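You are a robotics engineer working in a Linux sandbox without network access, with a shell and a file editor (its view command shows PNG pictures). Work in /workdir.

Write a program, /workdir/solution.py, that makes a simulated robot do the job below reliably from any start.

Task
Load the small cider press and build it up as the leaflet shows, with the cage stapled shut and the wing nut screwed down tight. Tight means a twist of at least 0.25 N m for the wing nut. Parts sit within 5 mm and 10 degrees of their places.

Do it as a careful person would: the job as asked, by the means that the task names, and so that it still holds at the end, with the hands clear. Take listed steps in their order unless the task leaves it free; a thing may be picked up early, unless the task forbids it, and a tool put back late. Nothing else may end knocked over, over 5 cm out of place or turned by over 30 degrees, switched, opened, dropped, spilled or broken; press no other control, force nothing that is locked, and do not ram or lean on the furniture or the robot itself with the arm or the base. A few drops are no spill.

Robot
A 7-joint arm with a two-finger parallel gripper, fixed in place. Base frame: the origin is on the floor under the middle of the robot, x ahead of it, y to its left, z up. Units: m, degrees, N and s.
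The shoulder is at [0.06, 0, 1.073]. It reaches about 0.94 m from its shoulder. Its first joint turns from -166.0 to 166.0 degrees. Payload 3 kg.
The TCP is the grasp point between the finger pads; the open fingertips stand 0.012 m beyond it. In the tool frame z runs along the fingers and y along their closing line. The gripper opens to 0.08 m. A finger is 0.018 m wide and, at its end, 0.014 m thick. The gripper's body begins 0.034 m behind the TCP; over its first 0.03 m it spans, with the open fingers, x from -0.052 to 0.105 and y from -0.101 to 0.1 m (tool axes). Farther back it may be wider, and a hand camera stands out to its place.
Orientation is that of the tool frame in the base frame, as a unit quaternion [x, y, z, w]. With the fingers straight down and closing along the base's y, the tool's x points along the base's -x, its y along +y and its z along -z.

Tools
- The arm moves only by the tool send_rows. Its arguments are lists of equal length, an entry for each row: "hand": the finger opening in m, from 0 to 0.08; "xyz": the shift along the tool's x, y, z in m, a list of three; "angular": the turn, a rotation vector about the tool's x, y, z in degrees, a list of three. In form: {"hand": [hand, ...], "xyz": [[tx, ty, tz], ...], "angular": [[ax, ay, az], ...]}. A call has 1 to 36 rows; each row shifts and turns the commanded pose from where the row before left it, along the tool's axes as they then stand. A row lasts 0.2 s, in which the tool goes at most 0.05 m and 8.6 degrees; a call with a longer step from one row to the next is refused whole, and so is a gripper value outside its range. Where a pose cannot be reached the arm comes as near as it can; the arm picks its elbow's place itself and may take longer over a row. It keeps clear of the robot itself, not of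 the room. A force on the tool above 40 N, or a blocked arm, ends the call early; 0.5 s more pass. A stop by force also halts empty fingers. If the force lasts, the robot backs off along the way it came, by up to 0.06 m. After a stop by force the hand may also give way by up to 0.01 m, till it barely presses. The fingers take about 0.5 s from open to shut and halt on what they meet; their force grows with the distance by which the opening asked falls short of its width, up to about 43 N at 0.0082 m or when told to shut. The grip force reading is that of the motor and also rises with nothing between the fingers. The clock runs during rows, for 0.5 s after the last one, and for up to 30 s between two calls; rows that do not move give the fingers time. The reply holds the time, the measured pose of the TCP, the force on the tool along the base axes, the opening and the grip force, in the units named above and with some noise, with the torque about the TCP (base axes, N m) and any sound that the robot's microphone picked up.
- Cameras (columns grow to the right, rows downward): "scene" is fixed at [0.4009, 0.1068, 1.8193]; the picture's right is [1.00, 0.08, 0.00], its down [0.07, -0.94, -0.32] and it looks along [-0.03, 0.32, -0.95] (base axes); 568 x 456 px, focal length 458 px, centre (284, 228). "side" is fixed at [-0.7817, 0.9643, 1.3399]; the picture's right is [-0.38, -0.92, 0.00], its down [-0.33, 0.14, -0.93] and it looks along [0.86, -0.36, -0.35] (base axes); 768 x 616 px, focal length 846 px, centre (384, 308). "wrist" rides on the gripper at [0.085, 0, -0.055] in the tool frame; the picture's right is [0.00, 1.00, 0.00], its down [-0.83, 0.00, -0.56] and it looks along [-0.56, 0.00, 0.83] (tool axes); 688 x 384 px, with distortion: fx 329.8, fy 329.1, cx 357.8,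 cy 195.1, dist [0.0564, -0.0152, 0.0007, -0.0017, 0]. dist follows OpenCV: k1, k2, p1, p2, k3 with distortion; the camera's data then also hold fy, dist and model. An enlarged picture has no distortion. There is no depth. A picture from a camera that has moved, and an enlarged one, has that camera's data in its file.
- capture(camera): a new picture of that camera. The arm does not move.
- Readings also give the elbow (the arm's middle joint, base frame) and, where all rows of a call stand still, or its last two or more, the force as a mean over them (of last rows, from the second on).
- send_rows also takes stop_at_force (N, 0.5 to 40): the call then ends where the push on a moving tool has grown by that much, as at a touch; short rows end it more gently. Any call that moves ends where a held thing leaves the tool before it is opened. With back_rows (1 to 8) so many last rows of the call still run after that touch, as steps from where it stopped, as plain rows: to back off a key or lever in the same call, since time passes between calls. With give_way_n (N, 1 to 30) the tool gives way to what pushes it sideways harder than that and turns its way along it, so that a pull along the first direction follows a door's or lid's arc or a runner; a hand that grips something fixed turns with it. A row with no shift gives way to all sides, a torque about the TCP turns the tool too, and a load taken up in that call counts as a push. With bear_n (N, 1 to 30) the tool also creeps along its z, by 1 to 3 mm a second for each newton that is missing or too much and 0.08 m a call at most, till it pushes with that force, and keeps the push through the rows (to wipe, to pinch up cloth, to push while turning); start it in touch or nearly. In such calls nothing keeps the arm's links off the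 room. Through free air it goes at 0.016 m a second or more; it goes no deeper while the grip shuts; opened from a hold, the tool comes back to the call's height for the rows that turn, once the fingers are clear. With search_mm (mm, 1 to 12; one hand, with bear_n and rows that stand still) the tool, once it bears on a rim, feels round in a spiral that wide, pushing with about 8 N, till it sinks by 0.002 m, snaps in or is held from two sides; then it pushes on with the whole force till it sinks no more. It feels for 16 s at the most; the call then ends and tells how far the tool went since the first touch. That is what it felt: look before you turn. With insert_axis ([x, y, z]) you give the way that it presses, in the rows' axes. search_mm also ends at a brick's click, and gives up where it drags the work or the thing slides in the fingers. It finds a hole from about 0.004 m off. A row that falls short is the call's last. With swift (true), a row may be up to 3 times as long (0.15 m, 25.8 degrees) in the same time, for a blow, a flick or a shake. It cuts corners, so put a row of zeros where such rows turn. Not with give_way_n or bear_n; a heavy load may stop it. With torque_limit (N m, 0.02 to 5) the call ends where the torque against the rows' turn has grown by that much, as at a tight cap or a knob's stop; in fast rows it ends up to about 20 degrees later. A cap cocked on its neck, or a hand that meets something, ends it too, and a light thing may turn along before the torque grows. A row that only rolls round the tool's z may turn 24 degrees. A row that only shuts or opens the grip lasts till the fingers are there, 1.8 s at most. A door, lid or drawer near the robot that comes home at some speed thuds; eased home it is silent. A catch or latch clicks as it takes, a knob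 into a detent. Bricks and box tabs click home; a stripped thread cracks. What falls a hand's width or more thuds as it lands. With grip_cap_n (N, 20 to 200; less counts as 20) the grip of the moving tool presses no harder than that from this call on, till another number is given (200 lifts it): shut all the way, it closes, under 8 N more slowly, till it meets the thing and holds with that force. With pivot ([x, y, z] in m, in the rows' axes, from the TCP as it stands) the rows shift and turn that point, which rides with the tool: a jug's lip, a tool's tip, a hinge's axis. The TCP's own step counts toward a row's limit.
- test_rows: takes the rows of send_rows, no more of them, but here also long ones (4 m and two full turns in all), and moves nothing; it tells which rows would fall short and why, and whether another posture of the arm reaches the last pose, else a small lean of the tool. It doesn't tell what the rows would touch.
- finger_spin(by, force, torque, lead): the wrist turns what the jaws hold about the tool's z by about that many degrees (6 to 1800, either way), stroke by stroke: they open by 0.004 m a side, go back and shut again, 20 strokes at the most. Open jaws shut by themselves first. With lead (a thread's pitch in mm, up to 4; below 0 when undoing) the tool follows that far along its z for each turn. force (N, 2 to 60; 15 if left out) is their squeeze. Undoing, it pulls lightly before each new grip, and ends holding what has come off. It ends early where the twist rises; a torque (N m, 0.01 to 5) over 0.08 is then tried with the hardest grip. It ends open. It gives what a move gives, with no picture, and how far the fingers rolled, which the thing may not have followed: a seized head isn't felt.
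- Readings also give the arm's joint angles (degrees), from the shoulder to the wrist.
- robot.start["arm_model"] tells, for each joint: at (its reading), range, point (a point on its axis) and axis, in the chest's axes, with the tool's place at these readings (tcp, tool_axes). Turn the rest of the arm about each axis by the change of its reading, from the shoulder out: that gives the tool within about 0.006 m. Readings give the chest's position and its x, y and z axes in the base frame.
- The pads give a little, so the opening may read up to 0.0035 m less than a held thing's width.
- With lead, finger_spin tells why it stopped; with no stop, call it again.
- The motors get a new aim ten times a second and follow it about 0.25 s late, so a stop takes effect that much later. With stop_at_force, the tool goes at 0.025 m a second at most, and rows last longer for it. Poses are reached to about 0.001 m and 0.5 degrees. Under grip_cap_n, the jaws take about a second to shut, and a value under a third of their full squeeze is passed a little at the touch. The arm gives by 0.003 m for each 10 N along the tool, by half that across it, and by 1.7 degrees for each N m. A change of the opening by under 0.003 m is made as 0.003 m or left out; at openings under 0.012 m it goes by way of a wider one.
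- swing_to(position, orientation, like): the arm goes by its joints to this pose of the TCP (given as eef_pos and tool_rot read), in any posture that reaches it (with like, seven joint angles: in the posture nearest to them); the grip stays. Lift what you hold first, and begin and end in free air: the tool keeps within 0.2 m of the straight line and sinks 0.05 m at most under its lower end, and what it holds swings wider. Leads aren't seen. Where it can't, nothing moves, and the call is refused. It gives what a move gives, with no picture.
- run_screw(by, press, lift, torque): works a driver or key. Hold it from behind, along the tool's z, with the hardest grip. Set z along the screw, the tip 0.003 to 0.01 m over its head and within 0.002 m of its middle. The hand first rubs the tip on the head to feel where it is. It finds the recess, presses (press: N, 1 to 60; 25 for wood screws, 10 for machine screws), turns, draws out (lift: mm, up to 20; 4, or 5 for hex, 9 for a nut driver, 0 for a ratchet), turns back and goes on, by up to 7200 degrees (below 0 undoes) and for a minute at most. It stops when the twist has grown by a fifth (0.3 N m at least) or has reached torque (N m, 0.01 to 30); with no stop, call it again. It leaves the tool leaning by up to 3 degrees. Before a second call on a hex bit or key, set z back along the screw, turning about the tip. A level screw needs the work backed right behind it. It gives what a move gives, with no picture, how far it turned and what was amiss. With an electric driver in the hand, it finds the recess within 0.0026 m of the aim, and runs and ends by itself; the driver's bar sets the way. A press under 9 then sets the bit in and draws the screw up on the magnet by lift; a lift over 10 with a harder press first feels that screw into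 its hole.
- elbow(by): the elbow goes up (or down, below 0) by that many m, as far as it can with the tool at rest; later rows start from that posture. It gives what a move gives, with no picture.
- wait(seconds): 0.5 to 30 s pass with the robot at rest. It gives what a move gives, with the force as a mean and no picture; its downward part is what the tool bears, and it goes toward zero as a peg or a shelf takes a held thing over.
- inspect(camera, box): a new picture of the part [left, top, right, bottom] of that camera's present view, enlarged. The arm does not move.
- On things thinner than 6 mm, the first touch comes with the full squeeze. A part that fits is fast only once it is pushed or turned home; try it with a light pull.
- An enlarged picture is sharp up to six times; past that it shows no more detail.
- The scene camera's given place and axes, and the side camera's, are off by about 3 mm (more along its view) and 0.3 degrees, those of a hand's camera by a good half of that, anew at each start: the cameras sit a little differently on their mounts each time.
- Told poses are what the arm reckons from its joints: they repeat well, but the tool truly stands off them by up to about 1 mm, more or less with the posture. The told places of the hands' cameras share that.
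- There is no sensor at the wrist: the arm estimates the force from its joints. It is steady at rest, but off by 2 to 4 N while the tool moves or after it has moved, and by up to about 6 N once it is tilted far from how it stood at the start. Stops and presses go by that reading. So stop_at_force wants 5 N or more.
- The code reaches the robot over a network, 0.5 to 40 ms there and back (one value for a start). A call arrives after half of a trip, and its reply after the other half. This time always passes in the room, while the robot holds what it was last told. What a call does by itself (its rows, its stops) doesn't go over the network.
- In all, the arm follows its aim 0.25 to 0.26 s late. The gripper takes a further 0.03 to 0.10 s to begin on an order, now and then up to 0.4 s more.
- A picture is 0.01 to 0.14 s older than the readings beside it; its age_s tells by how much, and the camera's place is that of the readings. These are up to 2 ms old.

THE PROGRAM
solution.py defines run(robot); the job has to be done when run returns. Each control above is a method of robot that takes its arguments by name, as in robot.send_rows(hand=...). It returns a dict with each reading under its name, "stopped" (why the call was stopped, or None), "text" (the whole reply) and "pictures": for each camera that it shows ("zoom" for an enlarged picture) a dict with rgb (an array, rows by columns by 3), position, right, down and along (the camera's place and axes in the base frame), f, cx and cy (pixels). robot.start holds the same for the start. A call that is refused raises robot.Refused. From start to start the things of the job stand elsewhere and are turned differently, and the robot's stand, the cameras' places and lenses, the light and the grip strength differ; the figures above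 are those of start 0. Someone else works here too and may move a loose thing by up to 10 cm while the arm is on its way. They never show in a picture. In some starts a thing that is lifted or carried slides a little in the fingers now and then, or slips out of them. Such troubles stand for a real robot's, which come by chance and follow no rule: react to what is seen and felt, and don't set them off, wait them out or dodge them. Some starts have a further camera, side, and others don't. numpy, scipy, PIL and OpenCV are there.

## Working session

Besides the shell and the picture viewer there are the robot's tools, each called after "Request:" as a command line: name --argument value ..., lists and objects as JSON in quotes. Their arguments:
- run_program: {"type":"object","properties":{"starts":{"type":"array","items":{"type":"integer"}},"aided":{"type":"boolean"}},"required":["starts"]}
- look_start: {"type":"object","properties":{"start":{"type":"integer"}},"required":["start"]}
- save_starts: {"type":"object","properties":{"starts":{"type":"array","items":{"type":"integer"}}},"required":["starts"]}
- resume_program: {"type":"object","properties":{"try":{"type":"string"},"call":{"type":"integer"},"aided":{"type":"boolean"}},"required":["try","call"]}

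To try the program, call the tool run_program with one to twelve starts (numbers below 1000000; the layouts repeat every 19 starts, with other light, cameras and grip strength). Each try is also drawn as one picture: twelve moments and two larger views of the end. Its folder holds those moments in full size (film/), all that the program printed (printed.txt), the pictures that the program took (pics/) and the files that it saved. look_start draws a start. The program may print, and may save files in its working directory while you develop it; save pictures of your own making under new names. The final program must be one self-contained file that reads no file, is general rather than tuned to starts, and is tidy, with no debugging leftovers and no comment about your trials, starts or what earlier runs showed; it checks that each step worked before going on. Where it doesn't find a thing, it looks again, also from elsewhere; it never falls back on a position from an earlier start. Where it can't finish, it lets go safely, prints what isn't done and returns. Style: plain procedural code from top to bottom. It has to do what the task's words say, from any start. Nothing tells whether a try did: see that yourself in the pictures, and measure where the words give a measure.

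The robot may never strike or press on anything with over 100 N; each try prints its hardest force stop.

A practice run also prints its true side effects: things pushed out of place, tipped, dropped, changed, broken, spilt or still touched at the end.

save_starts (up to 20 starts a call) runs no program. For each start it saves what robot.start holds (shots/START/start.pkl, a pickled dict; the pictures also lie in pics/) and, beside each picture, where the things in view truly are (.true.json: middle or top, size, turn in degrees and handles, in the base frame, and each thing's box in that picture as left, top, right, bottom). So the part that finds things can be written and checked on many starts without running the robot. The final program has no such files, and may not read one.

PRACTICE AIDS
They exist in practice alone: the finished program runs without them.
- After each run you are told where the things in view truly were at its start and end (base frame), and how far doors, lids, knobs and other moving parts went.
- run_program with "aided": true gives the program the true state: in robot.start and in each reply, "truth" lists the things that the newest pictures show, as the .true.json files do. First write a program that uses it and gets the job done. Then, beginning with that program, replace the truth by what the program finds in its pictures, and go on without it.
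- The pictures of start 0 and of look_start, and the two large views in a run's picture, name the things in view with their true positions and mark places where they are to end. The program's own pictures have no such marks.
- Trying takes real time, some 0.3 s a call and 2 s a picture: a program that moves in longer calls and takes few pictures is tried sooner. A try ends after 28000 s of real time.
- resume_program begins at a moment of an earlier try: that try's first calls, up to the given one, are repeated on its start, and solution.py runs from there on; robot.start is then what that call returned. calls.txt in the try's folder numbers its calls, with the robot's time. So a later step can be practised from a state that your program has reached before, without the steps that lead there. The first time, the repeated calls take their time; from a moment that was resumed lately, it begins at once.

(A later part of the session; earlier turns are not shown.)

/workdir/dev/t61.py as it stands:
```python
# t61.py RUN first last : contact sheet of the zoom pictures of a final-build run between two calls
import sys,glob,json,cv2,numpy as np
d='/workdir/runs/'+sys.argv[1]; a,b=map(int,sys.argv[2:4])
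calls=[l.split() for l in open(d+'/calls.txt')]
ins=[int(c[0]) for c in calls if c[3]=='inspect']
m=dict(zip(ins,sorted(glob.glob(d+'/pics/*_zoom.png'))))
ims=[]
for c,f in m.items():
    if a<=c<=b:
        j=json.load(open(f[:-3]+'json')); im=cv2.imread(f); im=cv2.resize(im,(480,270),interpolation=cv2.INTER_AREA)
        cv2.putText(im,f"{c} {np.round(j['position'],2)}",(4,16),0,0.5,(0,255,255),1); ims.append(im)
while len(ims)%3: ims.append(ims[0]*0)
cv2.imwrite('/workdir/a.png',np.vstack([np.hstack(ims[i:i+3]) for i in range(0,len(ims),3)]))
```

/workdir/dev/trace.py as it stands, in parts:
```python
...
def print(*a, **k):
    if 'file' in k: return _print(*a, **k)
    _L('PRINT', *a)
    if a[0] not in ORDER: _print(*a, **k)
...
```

```bash
cd /workdir && cat > dev/t79.py <<'EOF'
# search-like looks (camera high up) in the middle of a final-build run
import sys,glob,json,numpy as np
for s in range(int(sys.argv[2]),int(sys.argv[3])+1):
    d=f'/workdir/runs/{sys.argv[1]}_start{s}'
    calls=[l.split() for l in open(d+'/calls.txt')]
    ins=[int(c[0]) for c in calls if c[3]=='inspect']
    fs=sorted(glob.glob(d+'/pics/*_zoom.json'))
    out=[]
    for c,f in zip(ins,fs):
        j=json.load(open(f)); p=np.array(j['position']); a=np.array(j['along'])
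        out.append((c,p,a))
    print(s,len(calls),len(ins),len(fs))
    print('   ',' '.join(f"{c}:{p[2]:.2f}" for c,p,a in out))
EOF
python3 dev/t79.py 080 135 146; grep -n "def wrist_view" -A22 src/d_vision.py; grep -n "def send" -A32 src/c_arm.py
```

```text
135 429 100 100
    5:1.91 6:1.91 7:1.91 8:1.91 9:1.91 10:1.91 11:1.91 12:1.91 13:1.91 19:1.13 21:1.13 23:1.13 26:0.94 28:0.90 34:0.91 36:0.94 43:0.98 50:0.95 52:0.91 56:0.91 61:0.95 67:1.00 70:1.00 72:0.95 77:0.96 79:1.00 88:1.04 94:0.95 96:0.91 101:0.91 105:0.90 111:0.95 114:1.00 116:0.95 120:0.96 122:0.99 130:1.04 133:0.91 135:0.86 140:0.87 142:0.97 150:1.01 153:0.95 155:0.91 161:0.91 163:1.01 169:1.05 172:0.92 174:0.88 180:0.88 182:1.00 190:1.03 195:0.92 197:0.88 202:0.88 204:1.00 212:1.03 217:0.88 219:0.84 225:0.85 227:0.97 235:1.02 238:0.91 242:0.91 244:0.86 250:0.87 256:1.03 258:1.03 261:0.92 263:0.88 273:0.90 275:0.86 281:0.86 285:0.98 293:1.03 298:0.89 300:0.84 304:0.85 306:1.03 314:1.04 317:0.89 319:0.85 325:0.86 327:1.04 337:1.00 342:1.00 349:1.00 354:1.00 360:1.00 367:1.00 373:1.00 380:0.99 387:0.99 393:0.99 398:0.99 405:0.99 412:0.99 422:0.99 426:1.15 428:1.15
136 371 87 87
    11:1.93 12:1.93 13:1.93 14:1.93 15:1.93 16:1.93 17:1.93 18:1.93 19:1.93 27:1.13 29:1.13 31:1.13 34:0.94 36:0.90 42:0.91 44:0.94 52:0.99 55:0.94 57:0.90 61:0.91 63:0.94 69:0.99 72:1.00 74:0.95 80:0.96 82:0.99 90:1.04 93:0.99 95:0.95 100:0.96 102:0.99 111:1.04 117:0.91 119:0.86 124:0.87 126:0.96 134:1.00 137:0.92 139:0.88 143:0.88 145:0.98 151:1.02 154:0.92 156:0.88 161:0.88 163:1.00 170:1.02 173:0.92 175:0.88 181:0.88 183:1.00 190:1.02 195:0.88 197:0.84 201:0.85 205:0.97 211:1.02 216:0.90 218:0.86 223:0.86 227:0.98 233:1.03 238:0.89 240:0.85 244:0.85 246:1.03 254:1.04 257:0.88 259:0.84 264:0.84 266:1.02 277:1.00 283:1.00 288:1.00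 294:1.00 301:1.00 306:1.00 312:1.00 319:0.99 326:0.99 331:0.99 338:0.99 345:0.99 352:0.99 364:0.99 368:1.15 370:1.15
137 396 88 88
    16:1.91 17:1.91 18:1.91 19:1.91 20:1.91 21:1.91 22:1.91 23:1.91 24:1.91 26:1.13 34:1.13 36:1.13 41:0.94 43:0.90 47:0.91 49:0.94 57:0.99 60:0.95 62:0.91 66:0.91 68:0.95 76:0.99 79:1.00 81:0.96 86:0.96 88:0.99 97:1.04 102:0.99 104:0.95 110:0.96 114:0.99 121:1.04 126:0.91 128:0.86 133:0.87 135:0.97 143:1.01 146:0.92 148:0.88 154:0.88 158:0.98 166:1.02 171:0.92 173:0.88 178:0.88 180:1.00 187:1.03 192:0.92 194:0.88 199:0.88 201:1.00 208:1.02 211:0.90 213:0.86 219:0.86 221:0.98 229:1.03 232:0.90 234:0.85 238:0.86 240:0.98 248:1.03 251:0.89 253:0.84 259:0.85 261:1.03 267:1.05 272:0.88 274:0.84 278:0.84 280:1.02 290:1.00 297:1.00 304:1.00 311:1.00 316:1.00 322:1.00 329:1.00 334:0.99 341:0.99 347:0.99 354:0.99 359:0.99 366:0.99 382:0.99 389:0.99 393:1.15 395:1.15
138 427 97 97
    7:1.88 8:1.88 9:1.88 10:1.88 11:1.88 12:1.88 13:1.88 14:1.88 15:1.88 17:1.13 19:1.13 26:1.13 31:0.94 33:0.90 38:0.91 42:0.94 48:0.98 51:0.94 53:0.90 58:0.91 60:0.94 66:0.99 69:1.00 71:0.95 76:0.96 78:0.99 86:1.04 92:0.95 94:0.91 98:0.91 100:0.90 108:0.95 117:0.99 119:0.95 125:0.96 128:0.99 136:1.04 142:0.91 144:0.86 150:0.87 152:0.97 159:1.01 164:0.92 166:0.88 172:0.88 174:0.98 182:1.02 187:0.92 189:0.88 193:0.88 195:1.00 201:1.02 206:0.90 208:0.85 214:0.86 216:0.85 224:0.89 229:0.92 231:0.88 235:0.88 237:1.00 243:1.03 246:0.90 248:0.86 254:0.86 256:0.98 263:1.03 267:0.90 269:0.85 275:0.86 277:0.98 284:1.03 287:0.92 289:0.88 295:0.88 297:1.07 304:1.08 310:0.88 312:0.84 318:0.84 320:1.02 331:1.00 337:1.00 344:1.00 349:1.00 355:1.00 362:1.00 369:0.99 375:0.99 382:0.99 388:0.99 394:0.99 399:0.99 407:0.99 420:0.99 424:1.15 426:1.15
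139 418 92 92
    11:1.93 12:1.93 13:1.93 14:1.93 15:1.93 16:1.93 17:1.93 18:1.93 19:1.93 27:1.13 32:1.13 34:1.13 37:0.94 39:0.90 45:0.91 48:0.95 55:0.98 58:0.94 60:0.90 66:0.91 69:0.95 77:0.98 80:1.00 82:0.96 88:0.96 90:0.99 99:1.04 105:1.00 107:0.95 111:0.96 114:0.99 123:1.04 126:0.91 128:0.86 134:0.87 136:0.97 144:1.01 147:0.92 149:0.88 154:0.88 156:0.98 163:1.02 166:0.92 168:0.88 174:0.88 176:1.00 184:1.02 189:0.92 191:0.88 197:0.88 199:1.00 206:1.03 211:0.88 213:0.84 218:0.85 223:0.97 229:1.02 239:0.93 241:0.88 245:0.89 253:0.88 259:0.92 263:0.88 265:0.84 269:0.85 273:0.97 279:1.02 284:0.90 286:0.86 290:0.86 292:1.05 300:1.06 306:0.88 308:0.84 312:0.84 314:1.02 325:1.00 331:1.00 338:1.00 343:1.00 350:1.00 355:0.99 362:0.99 367:0.99 374:0.99 381:0.99 386:0.99 394:0.99 401:0.99 411:0.99 415:1.15 417:1.15
140 399 91 91
    9:1.85 10:1.85 11:1.85 12:1.85 13:1.85 14:1.85 15:1.85 16:1.85 17:1.85 24:1.13 26:1.13 28:1.13 31:0.94 33:0.90 39:0.91 43:0.94 49:0.99 52:0.94 54:0.90 58:0.91 61:0.95 68:0.98 71:1.00 73:0.96 79:0.96 81:0.99 90:1.04 93:1.00 95:0.95 107:1.07 110:0.99 112:0.95 116:0.96 120:0.99 127:1.04 131:0.91 133:0.86 139:0.87 144:0.97 150:1.01 153:0.91 155:0.87 161:0.87 165:0.97 171:1.01 174:0.92 176:0.88 181:0.88 183:1.00 190:1.03 198:0.92 200:0.88 204:0.88 209:1.00 215:1.03 220:0.88 222:0.84 226:0.85 228:0.97 236:1.02 239:0.91 243:0.91 245:0.87 251:0.87 253:0.99 260:1.04 265:0.89 267:0.85 273:0.85 275:1.03 283:1.04 287:0.87 289:0.83 293:0.83 295:1.01 307:1.00 314:1.00 320:1.00 325:1.00 330:1.00 337:1.00 343:0.99 349:0.99 354:0.99 361:0.99 367:0.99 373:0.99 380:0.99 392:0.99 396:1.15 398:1.15
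141 467 109 109
    7:1.93 8:1.93 9:1.93 10:1.93 11:1.93 12:1.93 13:1.93 14:1.93 15:1.93 21:1.13 23:1.13 25:1.13 28:0.94 30:0.90 36:0.91 38:0.95 46:0.99 50:0.94 52:0.90 57:0.91 59:0.95 66:0.98 71:1.00 73:0.95 77:0.96 79:0.99 87:1.04 90:1.00 92:0.95 98:0.96 100:0.99 108:1.04 111:0.91 113:0.86 119:0.87 123:0.97 129:1.01 135:0.91 137:0.86 141:0.87 143:0.97 150:1.01 153:0.83 155:0.79 160:0.80 164:0.91 170:0.94 173:0.90 175:0.86 180:0.86 184:0.85 190:0.90 193:0.92 195:0.88 199:0.88 201:1.00 207:1.02 212:0.93 214:0.89 222:1.03 226:1.03 230:0.92 232:0.88 241:0.93 243:0.89 249:0.89 251:0.88 259:0.93 262:0.88 264:0.84 270:0.85 272:0.97 278:0.97 285:1.02 288:0.93 290:0.89 294:0.89 296:0.88 303:0.93 308:0.88 310:0.84 316:0.85 318:0.97 326:1.02 329:0.89 331:0.84 337:0.85 339:1.03 347:1.05 352:0.88 354:0.84 360:0.84 362:1.02 376:1.00 381:1.00 386:1.00 392:1.00 399:1.00 405:1.00 410:0.99 415:0.99 422:0.99 429:0.99 434:0.99 440:0.99 446:0.99 460:0.99 464:1.15 466:1.15
142 488 107 107
    10:1.90 11:1.90 12:1.90 13:1.90 14:1.90 15:1.90 16:1.90 17:1.90 18:1.90 25:1.13 27:1.13 29:1.13 34:0.94 36:0.90 40:0.91 42:0.94 50:0.99 53:0.94 55:0.90 60:0.91 62:0.95 70:0.98 73:1.00 75:0.96 81:0.96 85:0.99 92:1.04 98:0.95 100:0.91 104:0.91 106:0.90 113:0.95 120:0.99 122:0.95 126:0.96 128:0.99 137:1.04 142:0.91 144:0.86 153:1.03 156:0.91 158:0.86 164:0.87 166:0.98 174:1.02 177:0.91 179:0.87 184:0.87 190:0.97 196:1.01 199:0.92 201:0.88 207:0.88 209:0.99 217:1.02 222:0.88 224:0.84 230:0.85 232:0.84 240:0.88 243:0.92 245:0.88 250:0.88 254:1.00 262:1.03 269:0.90 279:0.93 286:0.88 288:0.84 292:0.85 294:0.97 301:1.02 309:0.93 311:0.89 317:0.89 320:0.88 328:0.93 331:0.88 333:0.84 339:0.85 343:0.97 351:1.02 356:0.90 358:0.86 362:0.86 364:1.04 372:1.06 378:0.88 380:0.84 386:0.84 388:1.02 398:1.00 405:1.00 411:1.00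 416:1.00 423:1.00 429:1.00 434:0.99 440:0.99 445:0.99 450:0.99 456:0.99 461:0.99 469:0.99 481:0.99 485:1.15 487:1.15
143 367 86 86
    7:1.90 8:1.90 9:1.90 10:1.90 11:1.90 12:1.90 13:1.90 14:1.90 15:1.90 22:1.13 24:1.13 28:1.13 31:0.94 33:0.90 37:0.91 39:0.94 46:0.98 50:0.95 52:0.91 56:0.91 58:0.95 65:0.99 68:1.00 70:0.95 75:0.96 77:0.99 86:1.04 92:0.87 94:0.83 98:0.84 100:0.87 108:0.92 111:0.91 113:0.86 118:0.87 123:0.97 129:1.00 135:0.91 137:0.86 142:0.87 144:0.97 151:1.01 157:0.92 159:0.88 163:0.88 165:1.00 172:1.02 177:0.92 179:0.88 185:0.88 187:1.00 194:1.02 197:0.89 199:0.84 203:0.85 205:0.97 212:1.02 215:0.88 217:0.84 222:0.85 224:0.97 230:1.02 234:0.89 236:0.85 240:0.85 242:1.03 249:1.04 254:0.88 256:0.84 262:0.84 264:1.02 275:1.00 282:1.00 288:1.00 295:1.00 301:1.00 308:1.00 315:0.99 322:0.99 328:0.99 334:0.99 340:0.99 347:0.99 360:0.99 364:1.15 366:1.15
144 433 98 98
    5:1.93 6:1.93 7:1.93 8:1.93 9:1.93 10:1.93 11:1.93 12:1.93 13:1.93 21:1.13 23:1.13 25:1.13 30:0.94 32:0.90 38:0.91 42:0.94 48:0.99 53:0.94 55:0.90 61:0.91 65:0.94 71:0.99 76:1.00 78:0.95 84:0.96 86:0.99 94:1.04 100:0.95 102:0.91 106:0.91 108:0.90 115:0.95 121:0.99 123:0.95 127:0.96 129:0.99 137:1.04 143:0.91 145:0.86 149:0.87 151:0.97 157:1.01 160:0.96 162:0.92 167:0.92 171:1.02 177:1.06 180:0.92 182:0.88 187:0.88 189:1.00 194:1.00 201:1.02 204:0.91 206:0.87 211:0.87 213:0.86 221:0.91 225:0.92 227:0.88 233:0.88 235:1.00 243:1.02 249:0.88 251:0.84 256:0.85 258:0.97 265:1.02 272:0.91 274:0.86 278:0.87 282:0.99 289:1.04 294:0.89 296:0.85 302:0.85 304:1.03 311:1.04 316:0.89 318:0.85 322:0.86 324:1.04 336:1.00 341:1.00 348:1.00 355:1.00 362:1.00 369:1.00 376:0.99 383:0.99 389:0.99 396:0.99 402:0.99 407:0.99 413:0.99 426:0.99 430:1.15 432:1.15
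145 488 108 108
    7:1.90 8:1.90 9:1.90 10:1.90 11:1.90 12:1.90 13:1.90 14:1.90 15:1.90 22:1.13 24:1.13 26:1.13 29:0.94 31:0.90 36:0.91 38:0.94 46:0.98 49:0.94 51:0.90 55:0.91 57:0.94 64:0.99 67:1.00 69:0.95 75:0.96 77:1.00 86:1.04 91:0.87 93:0.83 101:1.03 103:1.07 114:0.87 116:0.83 124:1.03 126:1.07 137:0.87 139:0.83 147:1.03 149:1.07 160:0.87 162:0.83 170:1.03 172:1.07 175:0.95 177:0.91 181:0.91 183:0.90 191:0.95 194:1.00 196:0.95 201:0.96 204:0.99 213:1.04 217:0.91 219:0.86 224:0.87 226:0.97 234:1.01 237:0.92 239:0.88 244:0.88 248:0.98 256:1.02 259:0.92 261:0.88 267:0.88 269:1.00 277:1.03 282:0.93 284:0.88 288:0.89 292:1.00 298:1.03 302:0.88 304:0.84 309:0.85 313:0.97 321:1.02 324:0.88 326:0.84 332:0.85 334:0.97 342:1.02 347:0.90 349:0.86 353:0.86 355:1.04 363:1.05 368:0.88 370:0.84 375:0.84 377:1.02 389:1.00 395:1.00 401:1.00 406:1.00 413:1.00 420:1.00 427:1.00 434:0.99 441:0.99 448:0.99 455:0.99 462:0.99 469:0.99 481:0.99 485:1.15 487:1.15
146 414 94 94
    9:1.88 10:1.88 11:1.88 12:1.88 13:1.88 14:1.88 15:1.88 16:1.88 17:1.88 25:1.13 27:1.13 29:1.13 32:0.94 34:0.90 38:0.91 40:0.95 47:0.99 50:0.94 52:0.90 62:1.05 65:0.94 67:0.90 71:0.91 73:0.95 81:0.98 84:1.00 86:0.95 92:0.96 94:0.99 103:1.04 112:0.87 114:0.83 119:0.84 126:1.07 135:0.87 137:0.83 141:0.84 143:0.87 151:0.92 154:0.91 156:0.87 162:0.87 164:0.97 172:1.01 177:0.92 179:0.88 185:0.88 187:0.98 195:1.02 198:0.92 200:0.88 205:0.88 207:1.00 213:1.02 216:0.92 218:0.88 223:0.88 225:1.00 233:1.02 236:0.89 238:0.84 244:0.85 246:0.97 254:1.02 257:0.88 259:0.84 265:0.85 267:0.97 275:1.02 280:0.89 282:0.84 287:0.85 289:1.03 296:1.04 299:0.90 301:0.86 307:0.87 309:1.05 321:1.00 327:1.00 333:1.00 338:1.00 343:1.00 349:1.00 356:1.00 361:0.99 366:0.99 371:0.99 378:0.99 385:0.99 391:0.99 404:0.99 408:1.15 413:1.15
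47:def wrist_view(w, points=None, border=25):
48-    """A picture from the wrist, enlarged about some points if given."""
49-    lens = w['lens']['wrist']
50-    size = np.array(lens['rgb'].shape[1::-1])
51-    if points is None:
52-        return enlarge(w, 'wrist', size / 2, size[0])
53-    whole = dict(pose=w['tool'] @ w['mount'], f=lens['f'], centre=np.array([lens['cx'], lens['cy']]))
54-    pixels = np.clip(project(whole, points), 0, size)
55-    low, high = pixels.min(0) - border, pixels.max(0) + border
56-    return enlarge(w, 'wrist', (low + high) / 2, ((high - low) / size).max() * size[0])
57-
58-
59-def scene_view(w, points):
60-    """One sharp picture of the part of the scene camera's view that holds the points, joined from enlarged ones."""
61-    lens = w['lens']['scene']
62-    size = np.array(lens['rgb'].shape[1::-1])
63-    whole = dict(pose=camera_pose(lens), f=lens['f'], centre=np.array([lens['cx'], lens['cy']]))
64-    pixels = np.clip(project(whole, points), 0, size)
65-    low, high = pixels.min(0), pixels.max(0)
66-    scale = (lens['position'][2] - BENCH) / lens['f'] / MM
67-    span = size / scale
68-    centre = (whole['centre'] - low) * scale
69-    joined = np.zeros((*((high - low) * scale).astype(int)[::-1], 3), np.uint8)
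119:def send(w, poses, opening=None, **options):
120-    """Send one row for each pose. Returns False if the call was stopped."""
121-    if opening is not None:
122-        w['opening'] = float(np.clip(opening, 0, 0.08))
123-    for first in range(0, len(poses), 36):
124-        rows = poses[first:first + 36]
125-        steps = [inverse(a) @ b for a, b in zip([w['aim']] + rows, rows)]
126-        read_arm(w, w['robot'].send_rows(hand=[w['opening']] * len(steps), xyz=[s[:3, 3].tolist() for s in steps],
127-                                         angular=[rotation_of(s).tolist() for s in steps], **options))
128-        distance, angle = apart(rows[-1], w['tool'])
129-        if w['stopped'] or distance > 0.012 or angle > 4:
130-            w['aim'] = w['tool']
131-            return False
132-        w['aim'] = rows[-1]
133-        if 'leant on' in w['said']:
134-            w['stopped'] = 'the arm touched something'
135-            return False
136-    return True
137-
138-
139-def move(w, poses, step=0.04, opening=None, **options):
140-    """Go through the poses in rows of at most this length (one, or one for each pose). Returns False if stopped on the way."""
141-    poses = [w['aim']] + list(poses)
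142-    distances, angles = np.transpose(list(map(apart, poses, poses[1:])))
143-    lengths = np.maximum(distances / step, angles / np.minimum(8, 1 + 250 * step))
144-    rows, done = [], 0
145-    for i in range(1, len(poses)):
146-        bends = i == len(poses) - 1 or unit(poses[i][:3, 3] - poses[i - 1][:3, 3]) @ unit(poses[i + 1][:3, 3] - poses[i][:3, 3]) < 0.95
147-        if bends:
148-            marks = np.r_[0, np.cumsum(lengths[done:i])] + 1e-9 * np.arange(i - done + 1)
149-            count = max(1, int(np.ceil(marks[-1] - 1e-6)))
150-            for place in np.interp(np.arange(1, count + 1) * marks[-1] / count, marks, np.arange(done, i + 1)):
151-                k = min(int(place), i - 1)
```

```bash
cd /workdir && python3 dev/t61.py 080_start145 86 183 && cp a.png b.png && python3 dev/t61.py 080_start146 47 143
```

```text
(no output)
```

View /workdir/b.png

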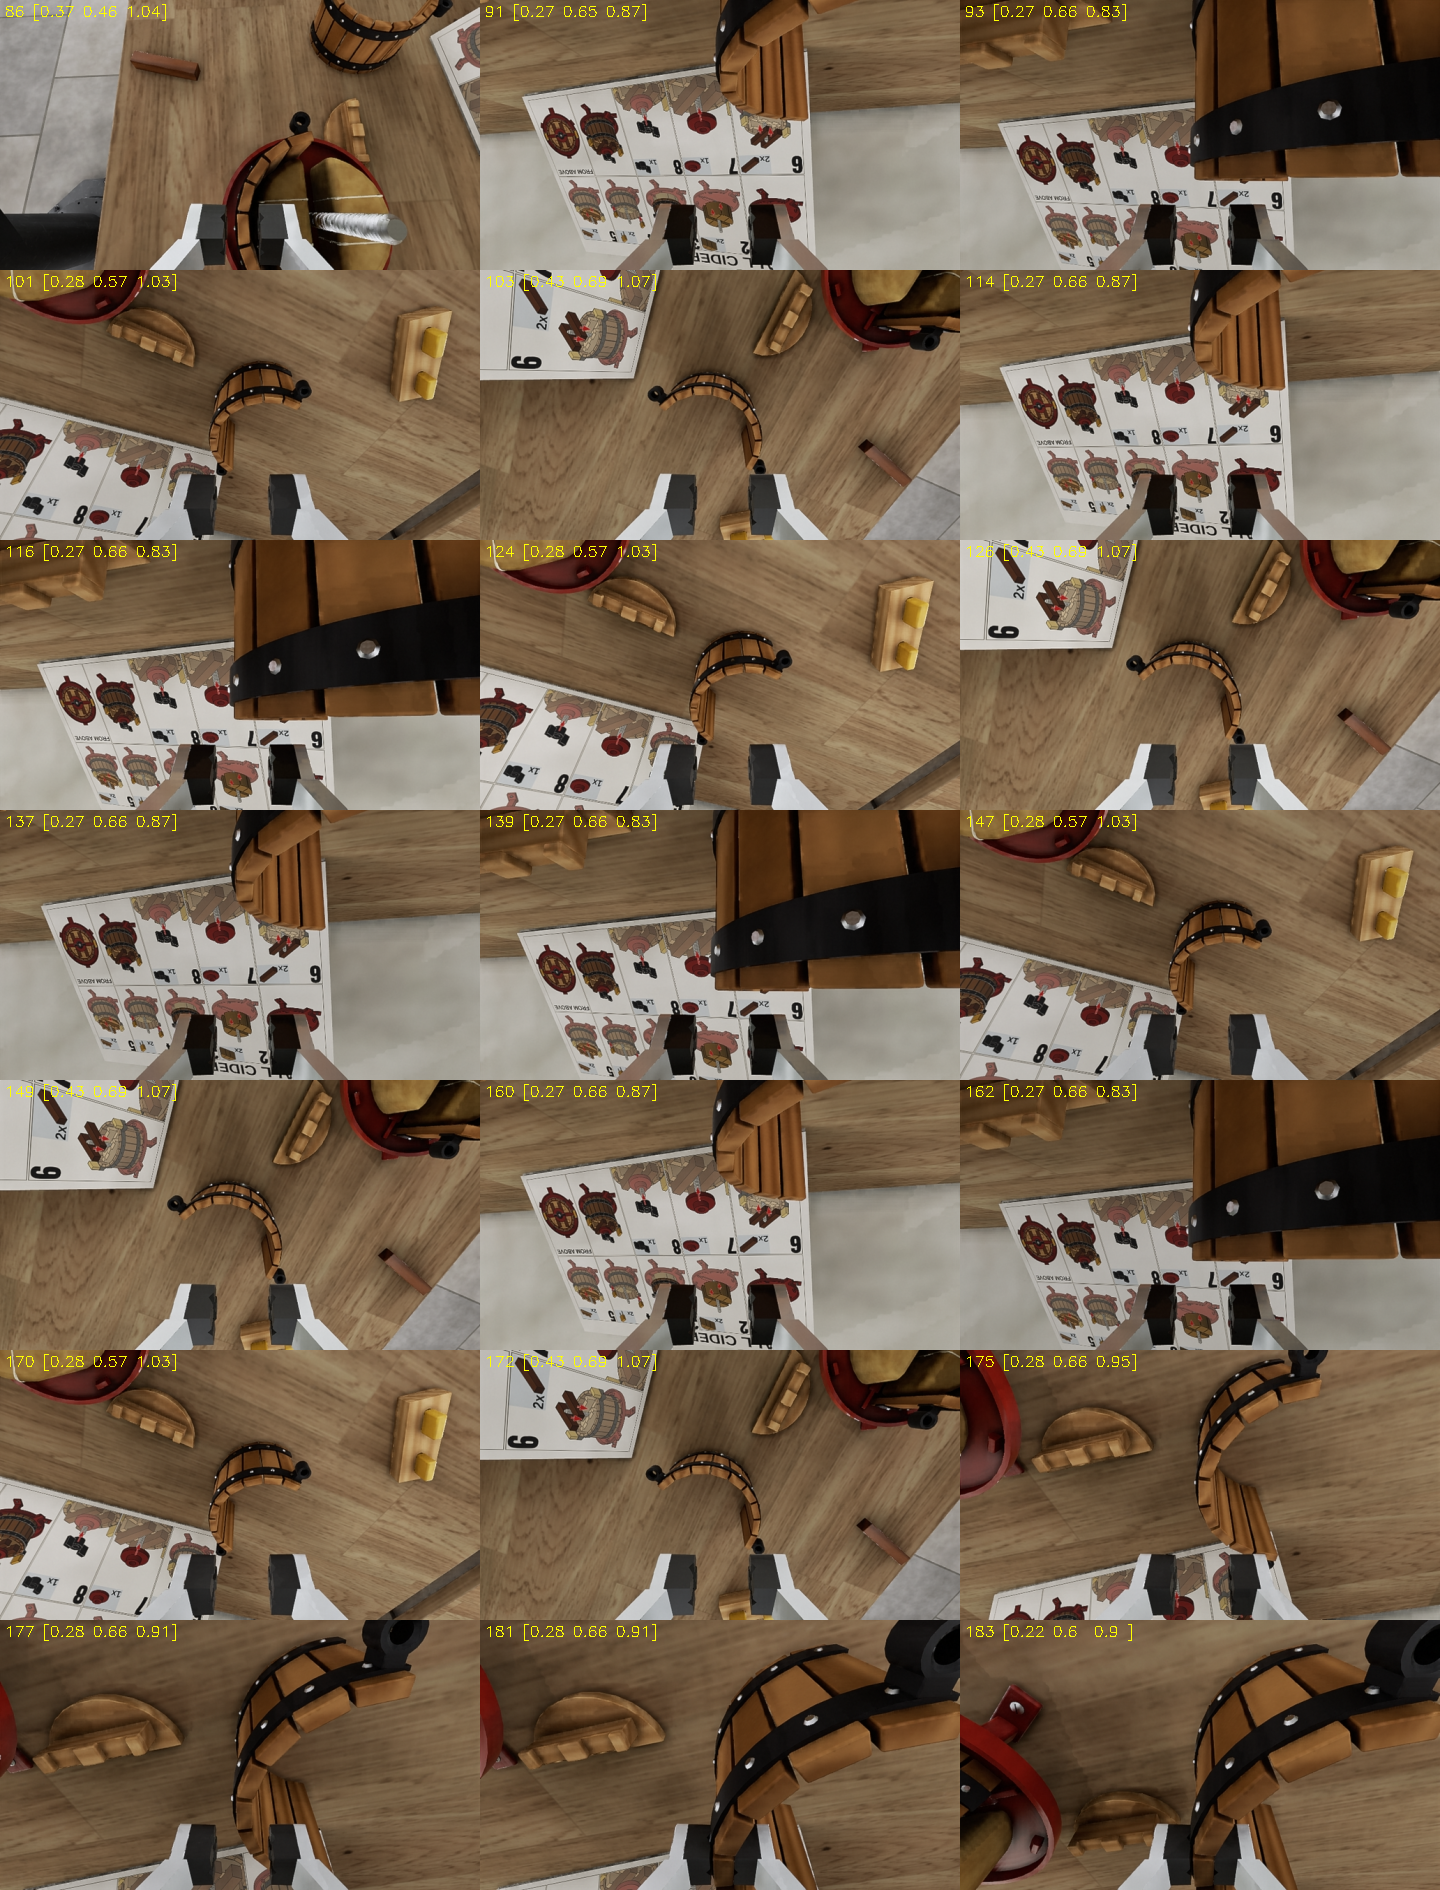

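View /workdir/a.png

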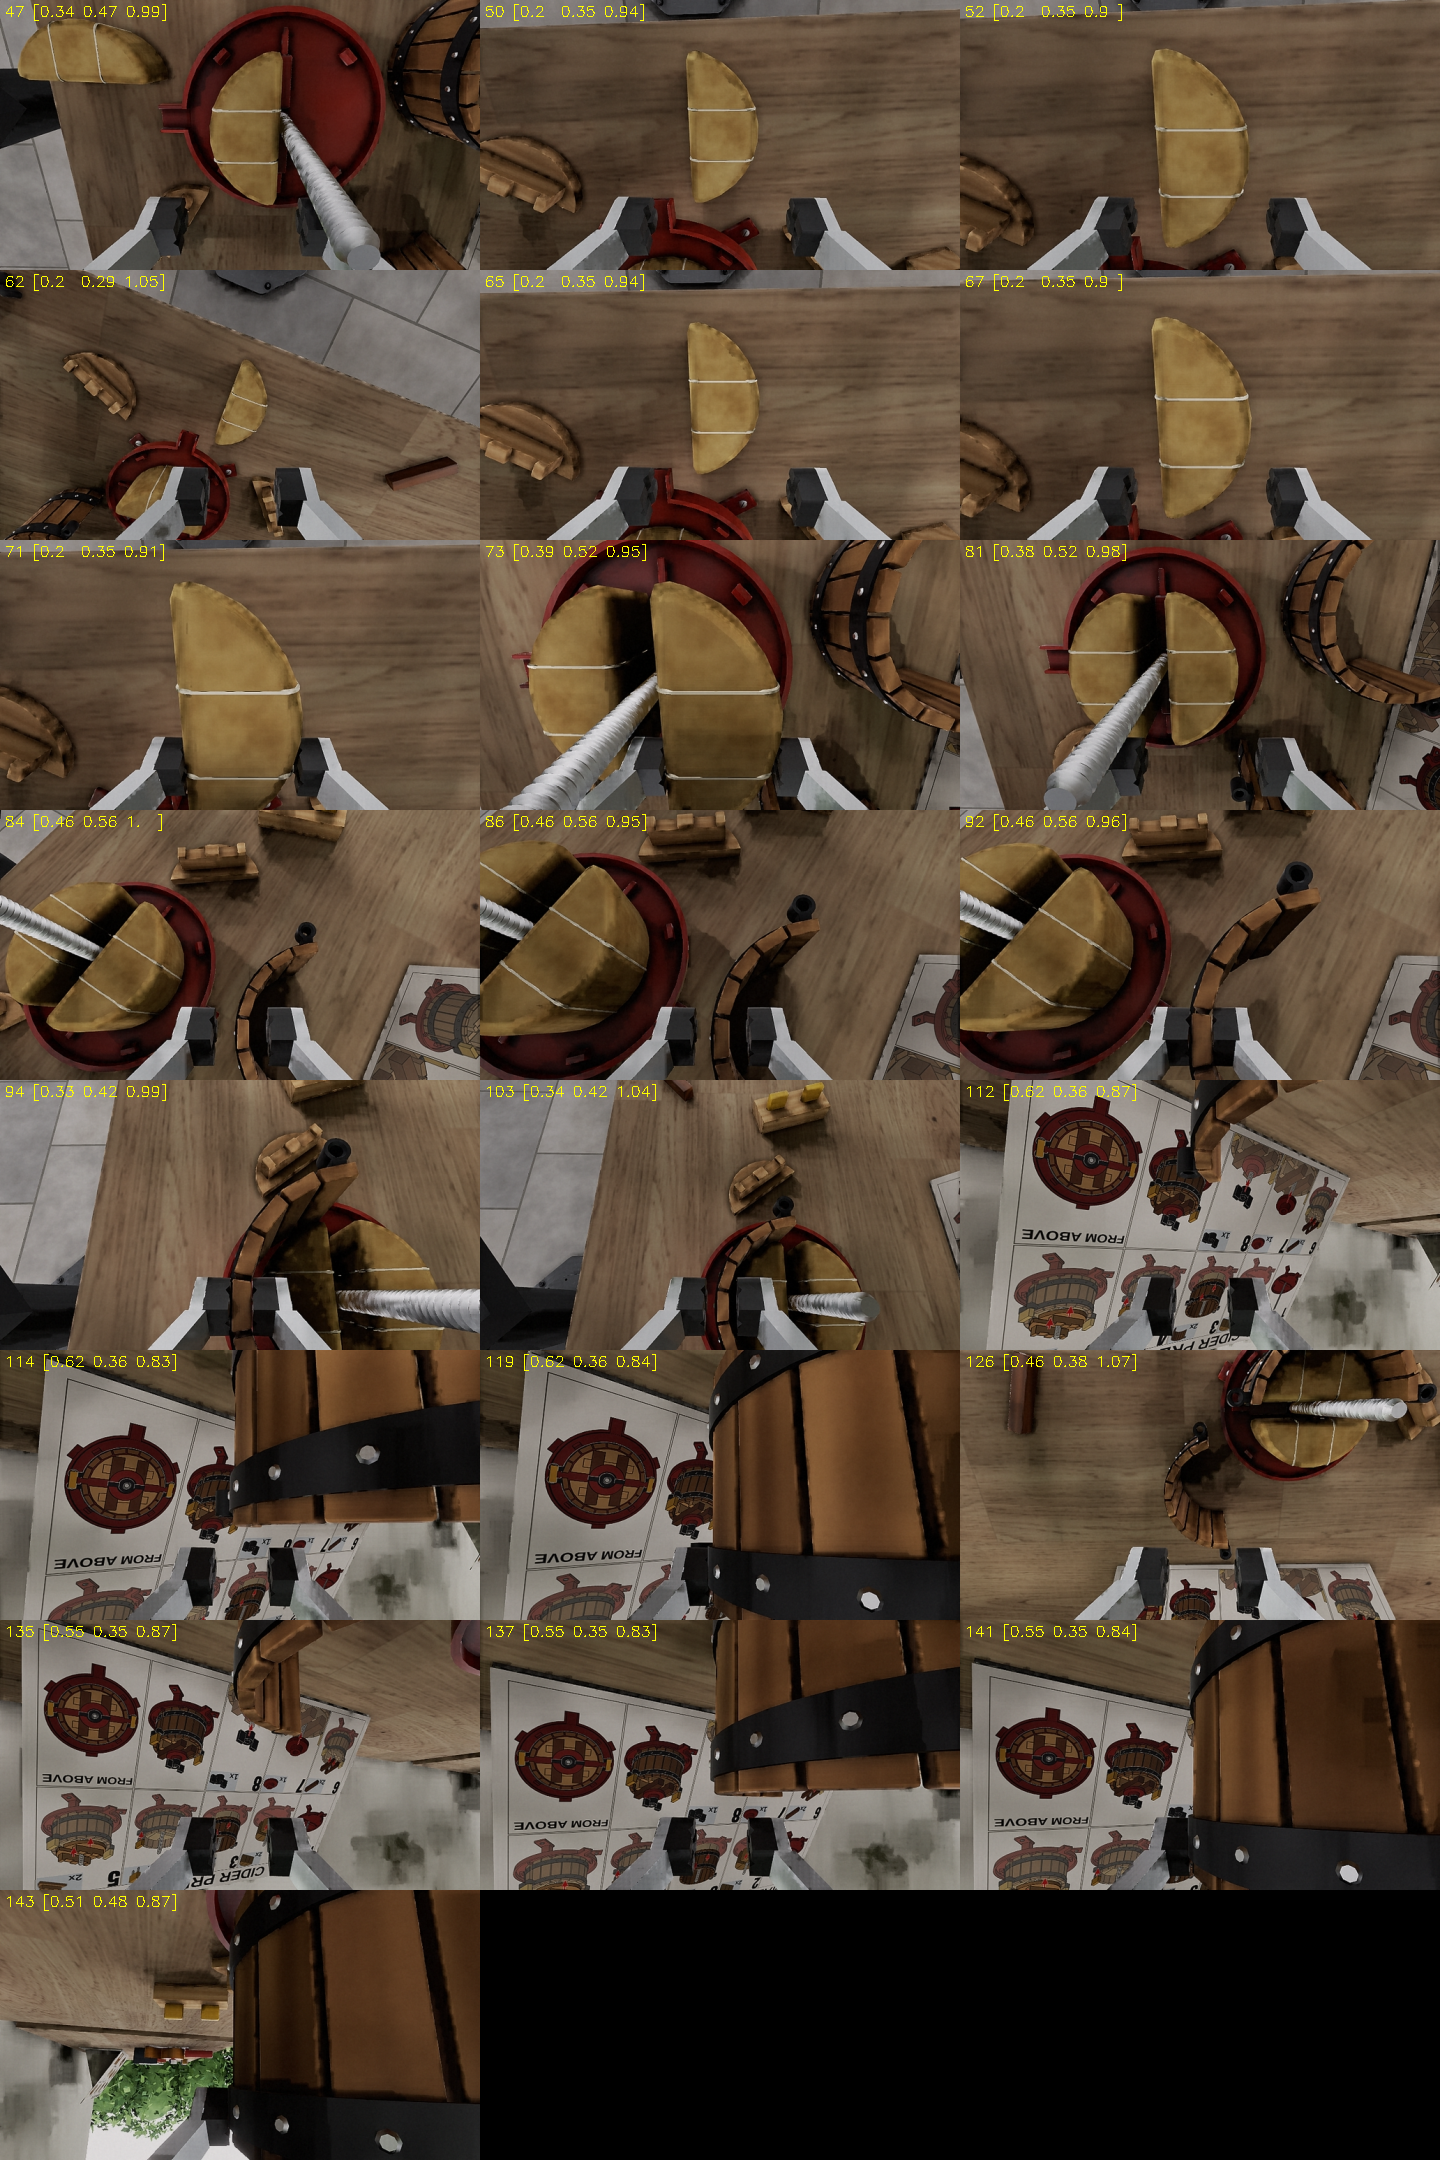

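```bash
cd /workdir && cat > dev/t80.py <<'EOF'
# t80.py RUN_start:call,call ... : small contact sheet of chosen pictures of final-build runs
import sys,glob,json,cv2,numpy as np
ims=[]
for a in sys.argv[1:]:
    r,cs=a.split(':'); d='/workdir/runs/'+r
    calls=[l.split() for l in open(d+'/calls.txt')]
    m=dict(zip([int(c[0]) for c in calls if c[3]=='inspect'],sorted(glob.glob(d+'/pics/*_zoom.png'))))
    for c in map(int,cs.split(',')):
        im=cv2.resize(cv2.imread(m[c]),(360,202),interpolation=cv2.INTER_AREA)
        cv2.putText(im,f"{r[-3:]} {c}",(4,16),0,0.55,(0,255,255),2); ims.append(im)
while len(ims)%4: ims.append(ims[0]*0)
cv2.imwrite('/workdir/a.png',np.vstack([np.hstack(ims[i:i+4]) for i in range(0,len(ims),4)]))
EOF
python3 dev/t80.py 080_start140:93,95,107,110 080_start141:212,214,222,226,230,232,241,249,270,272,278,285 080_start142:142,144,153,156,262,269,279,286 080_start135:238,242,244,250,256,258,261,263,273,275,281,285 080_start144:182,187,189,194 
```

```text
(no output)
```

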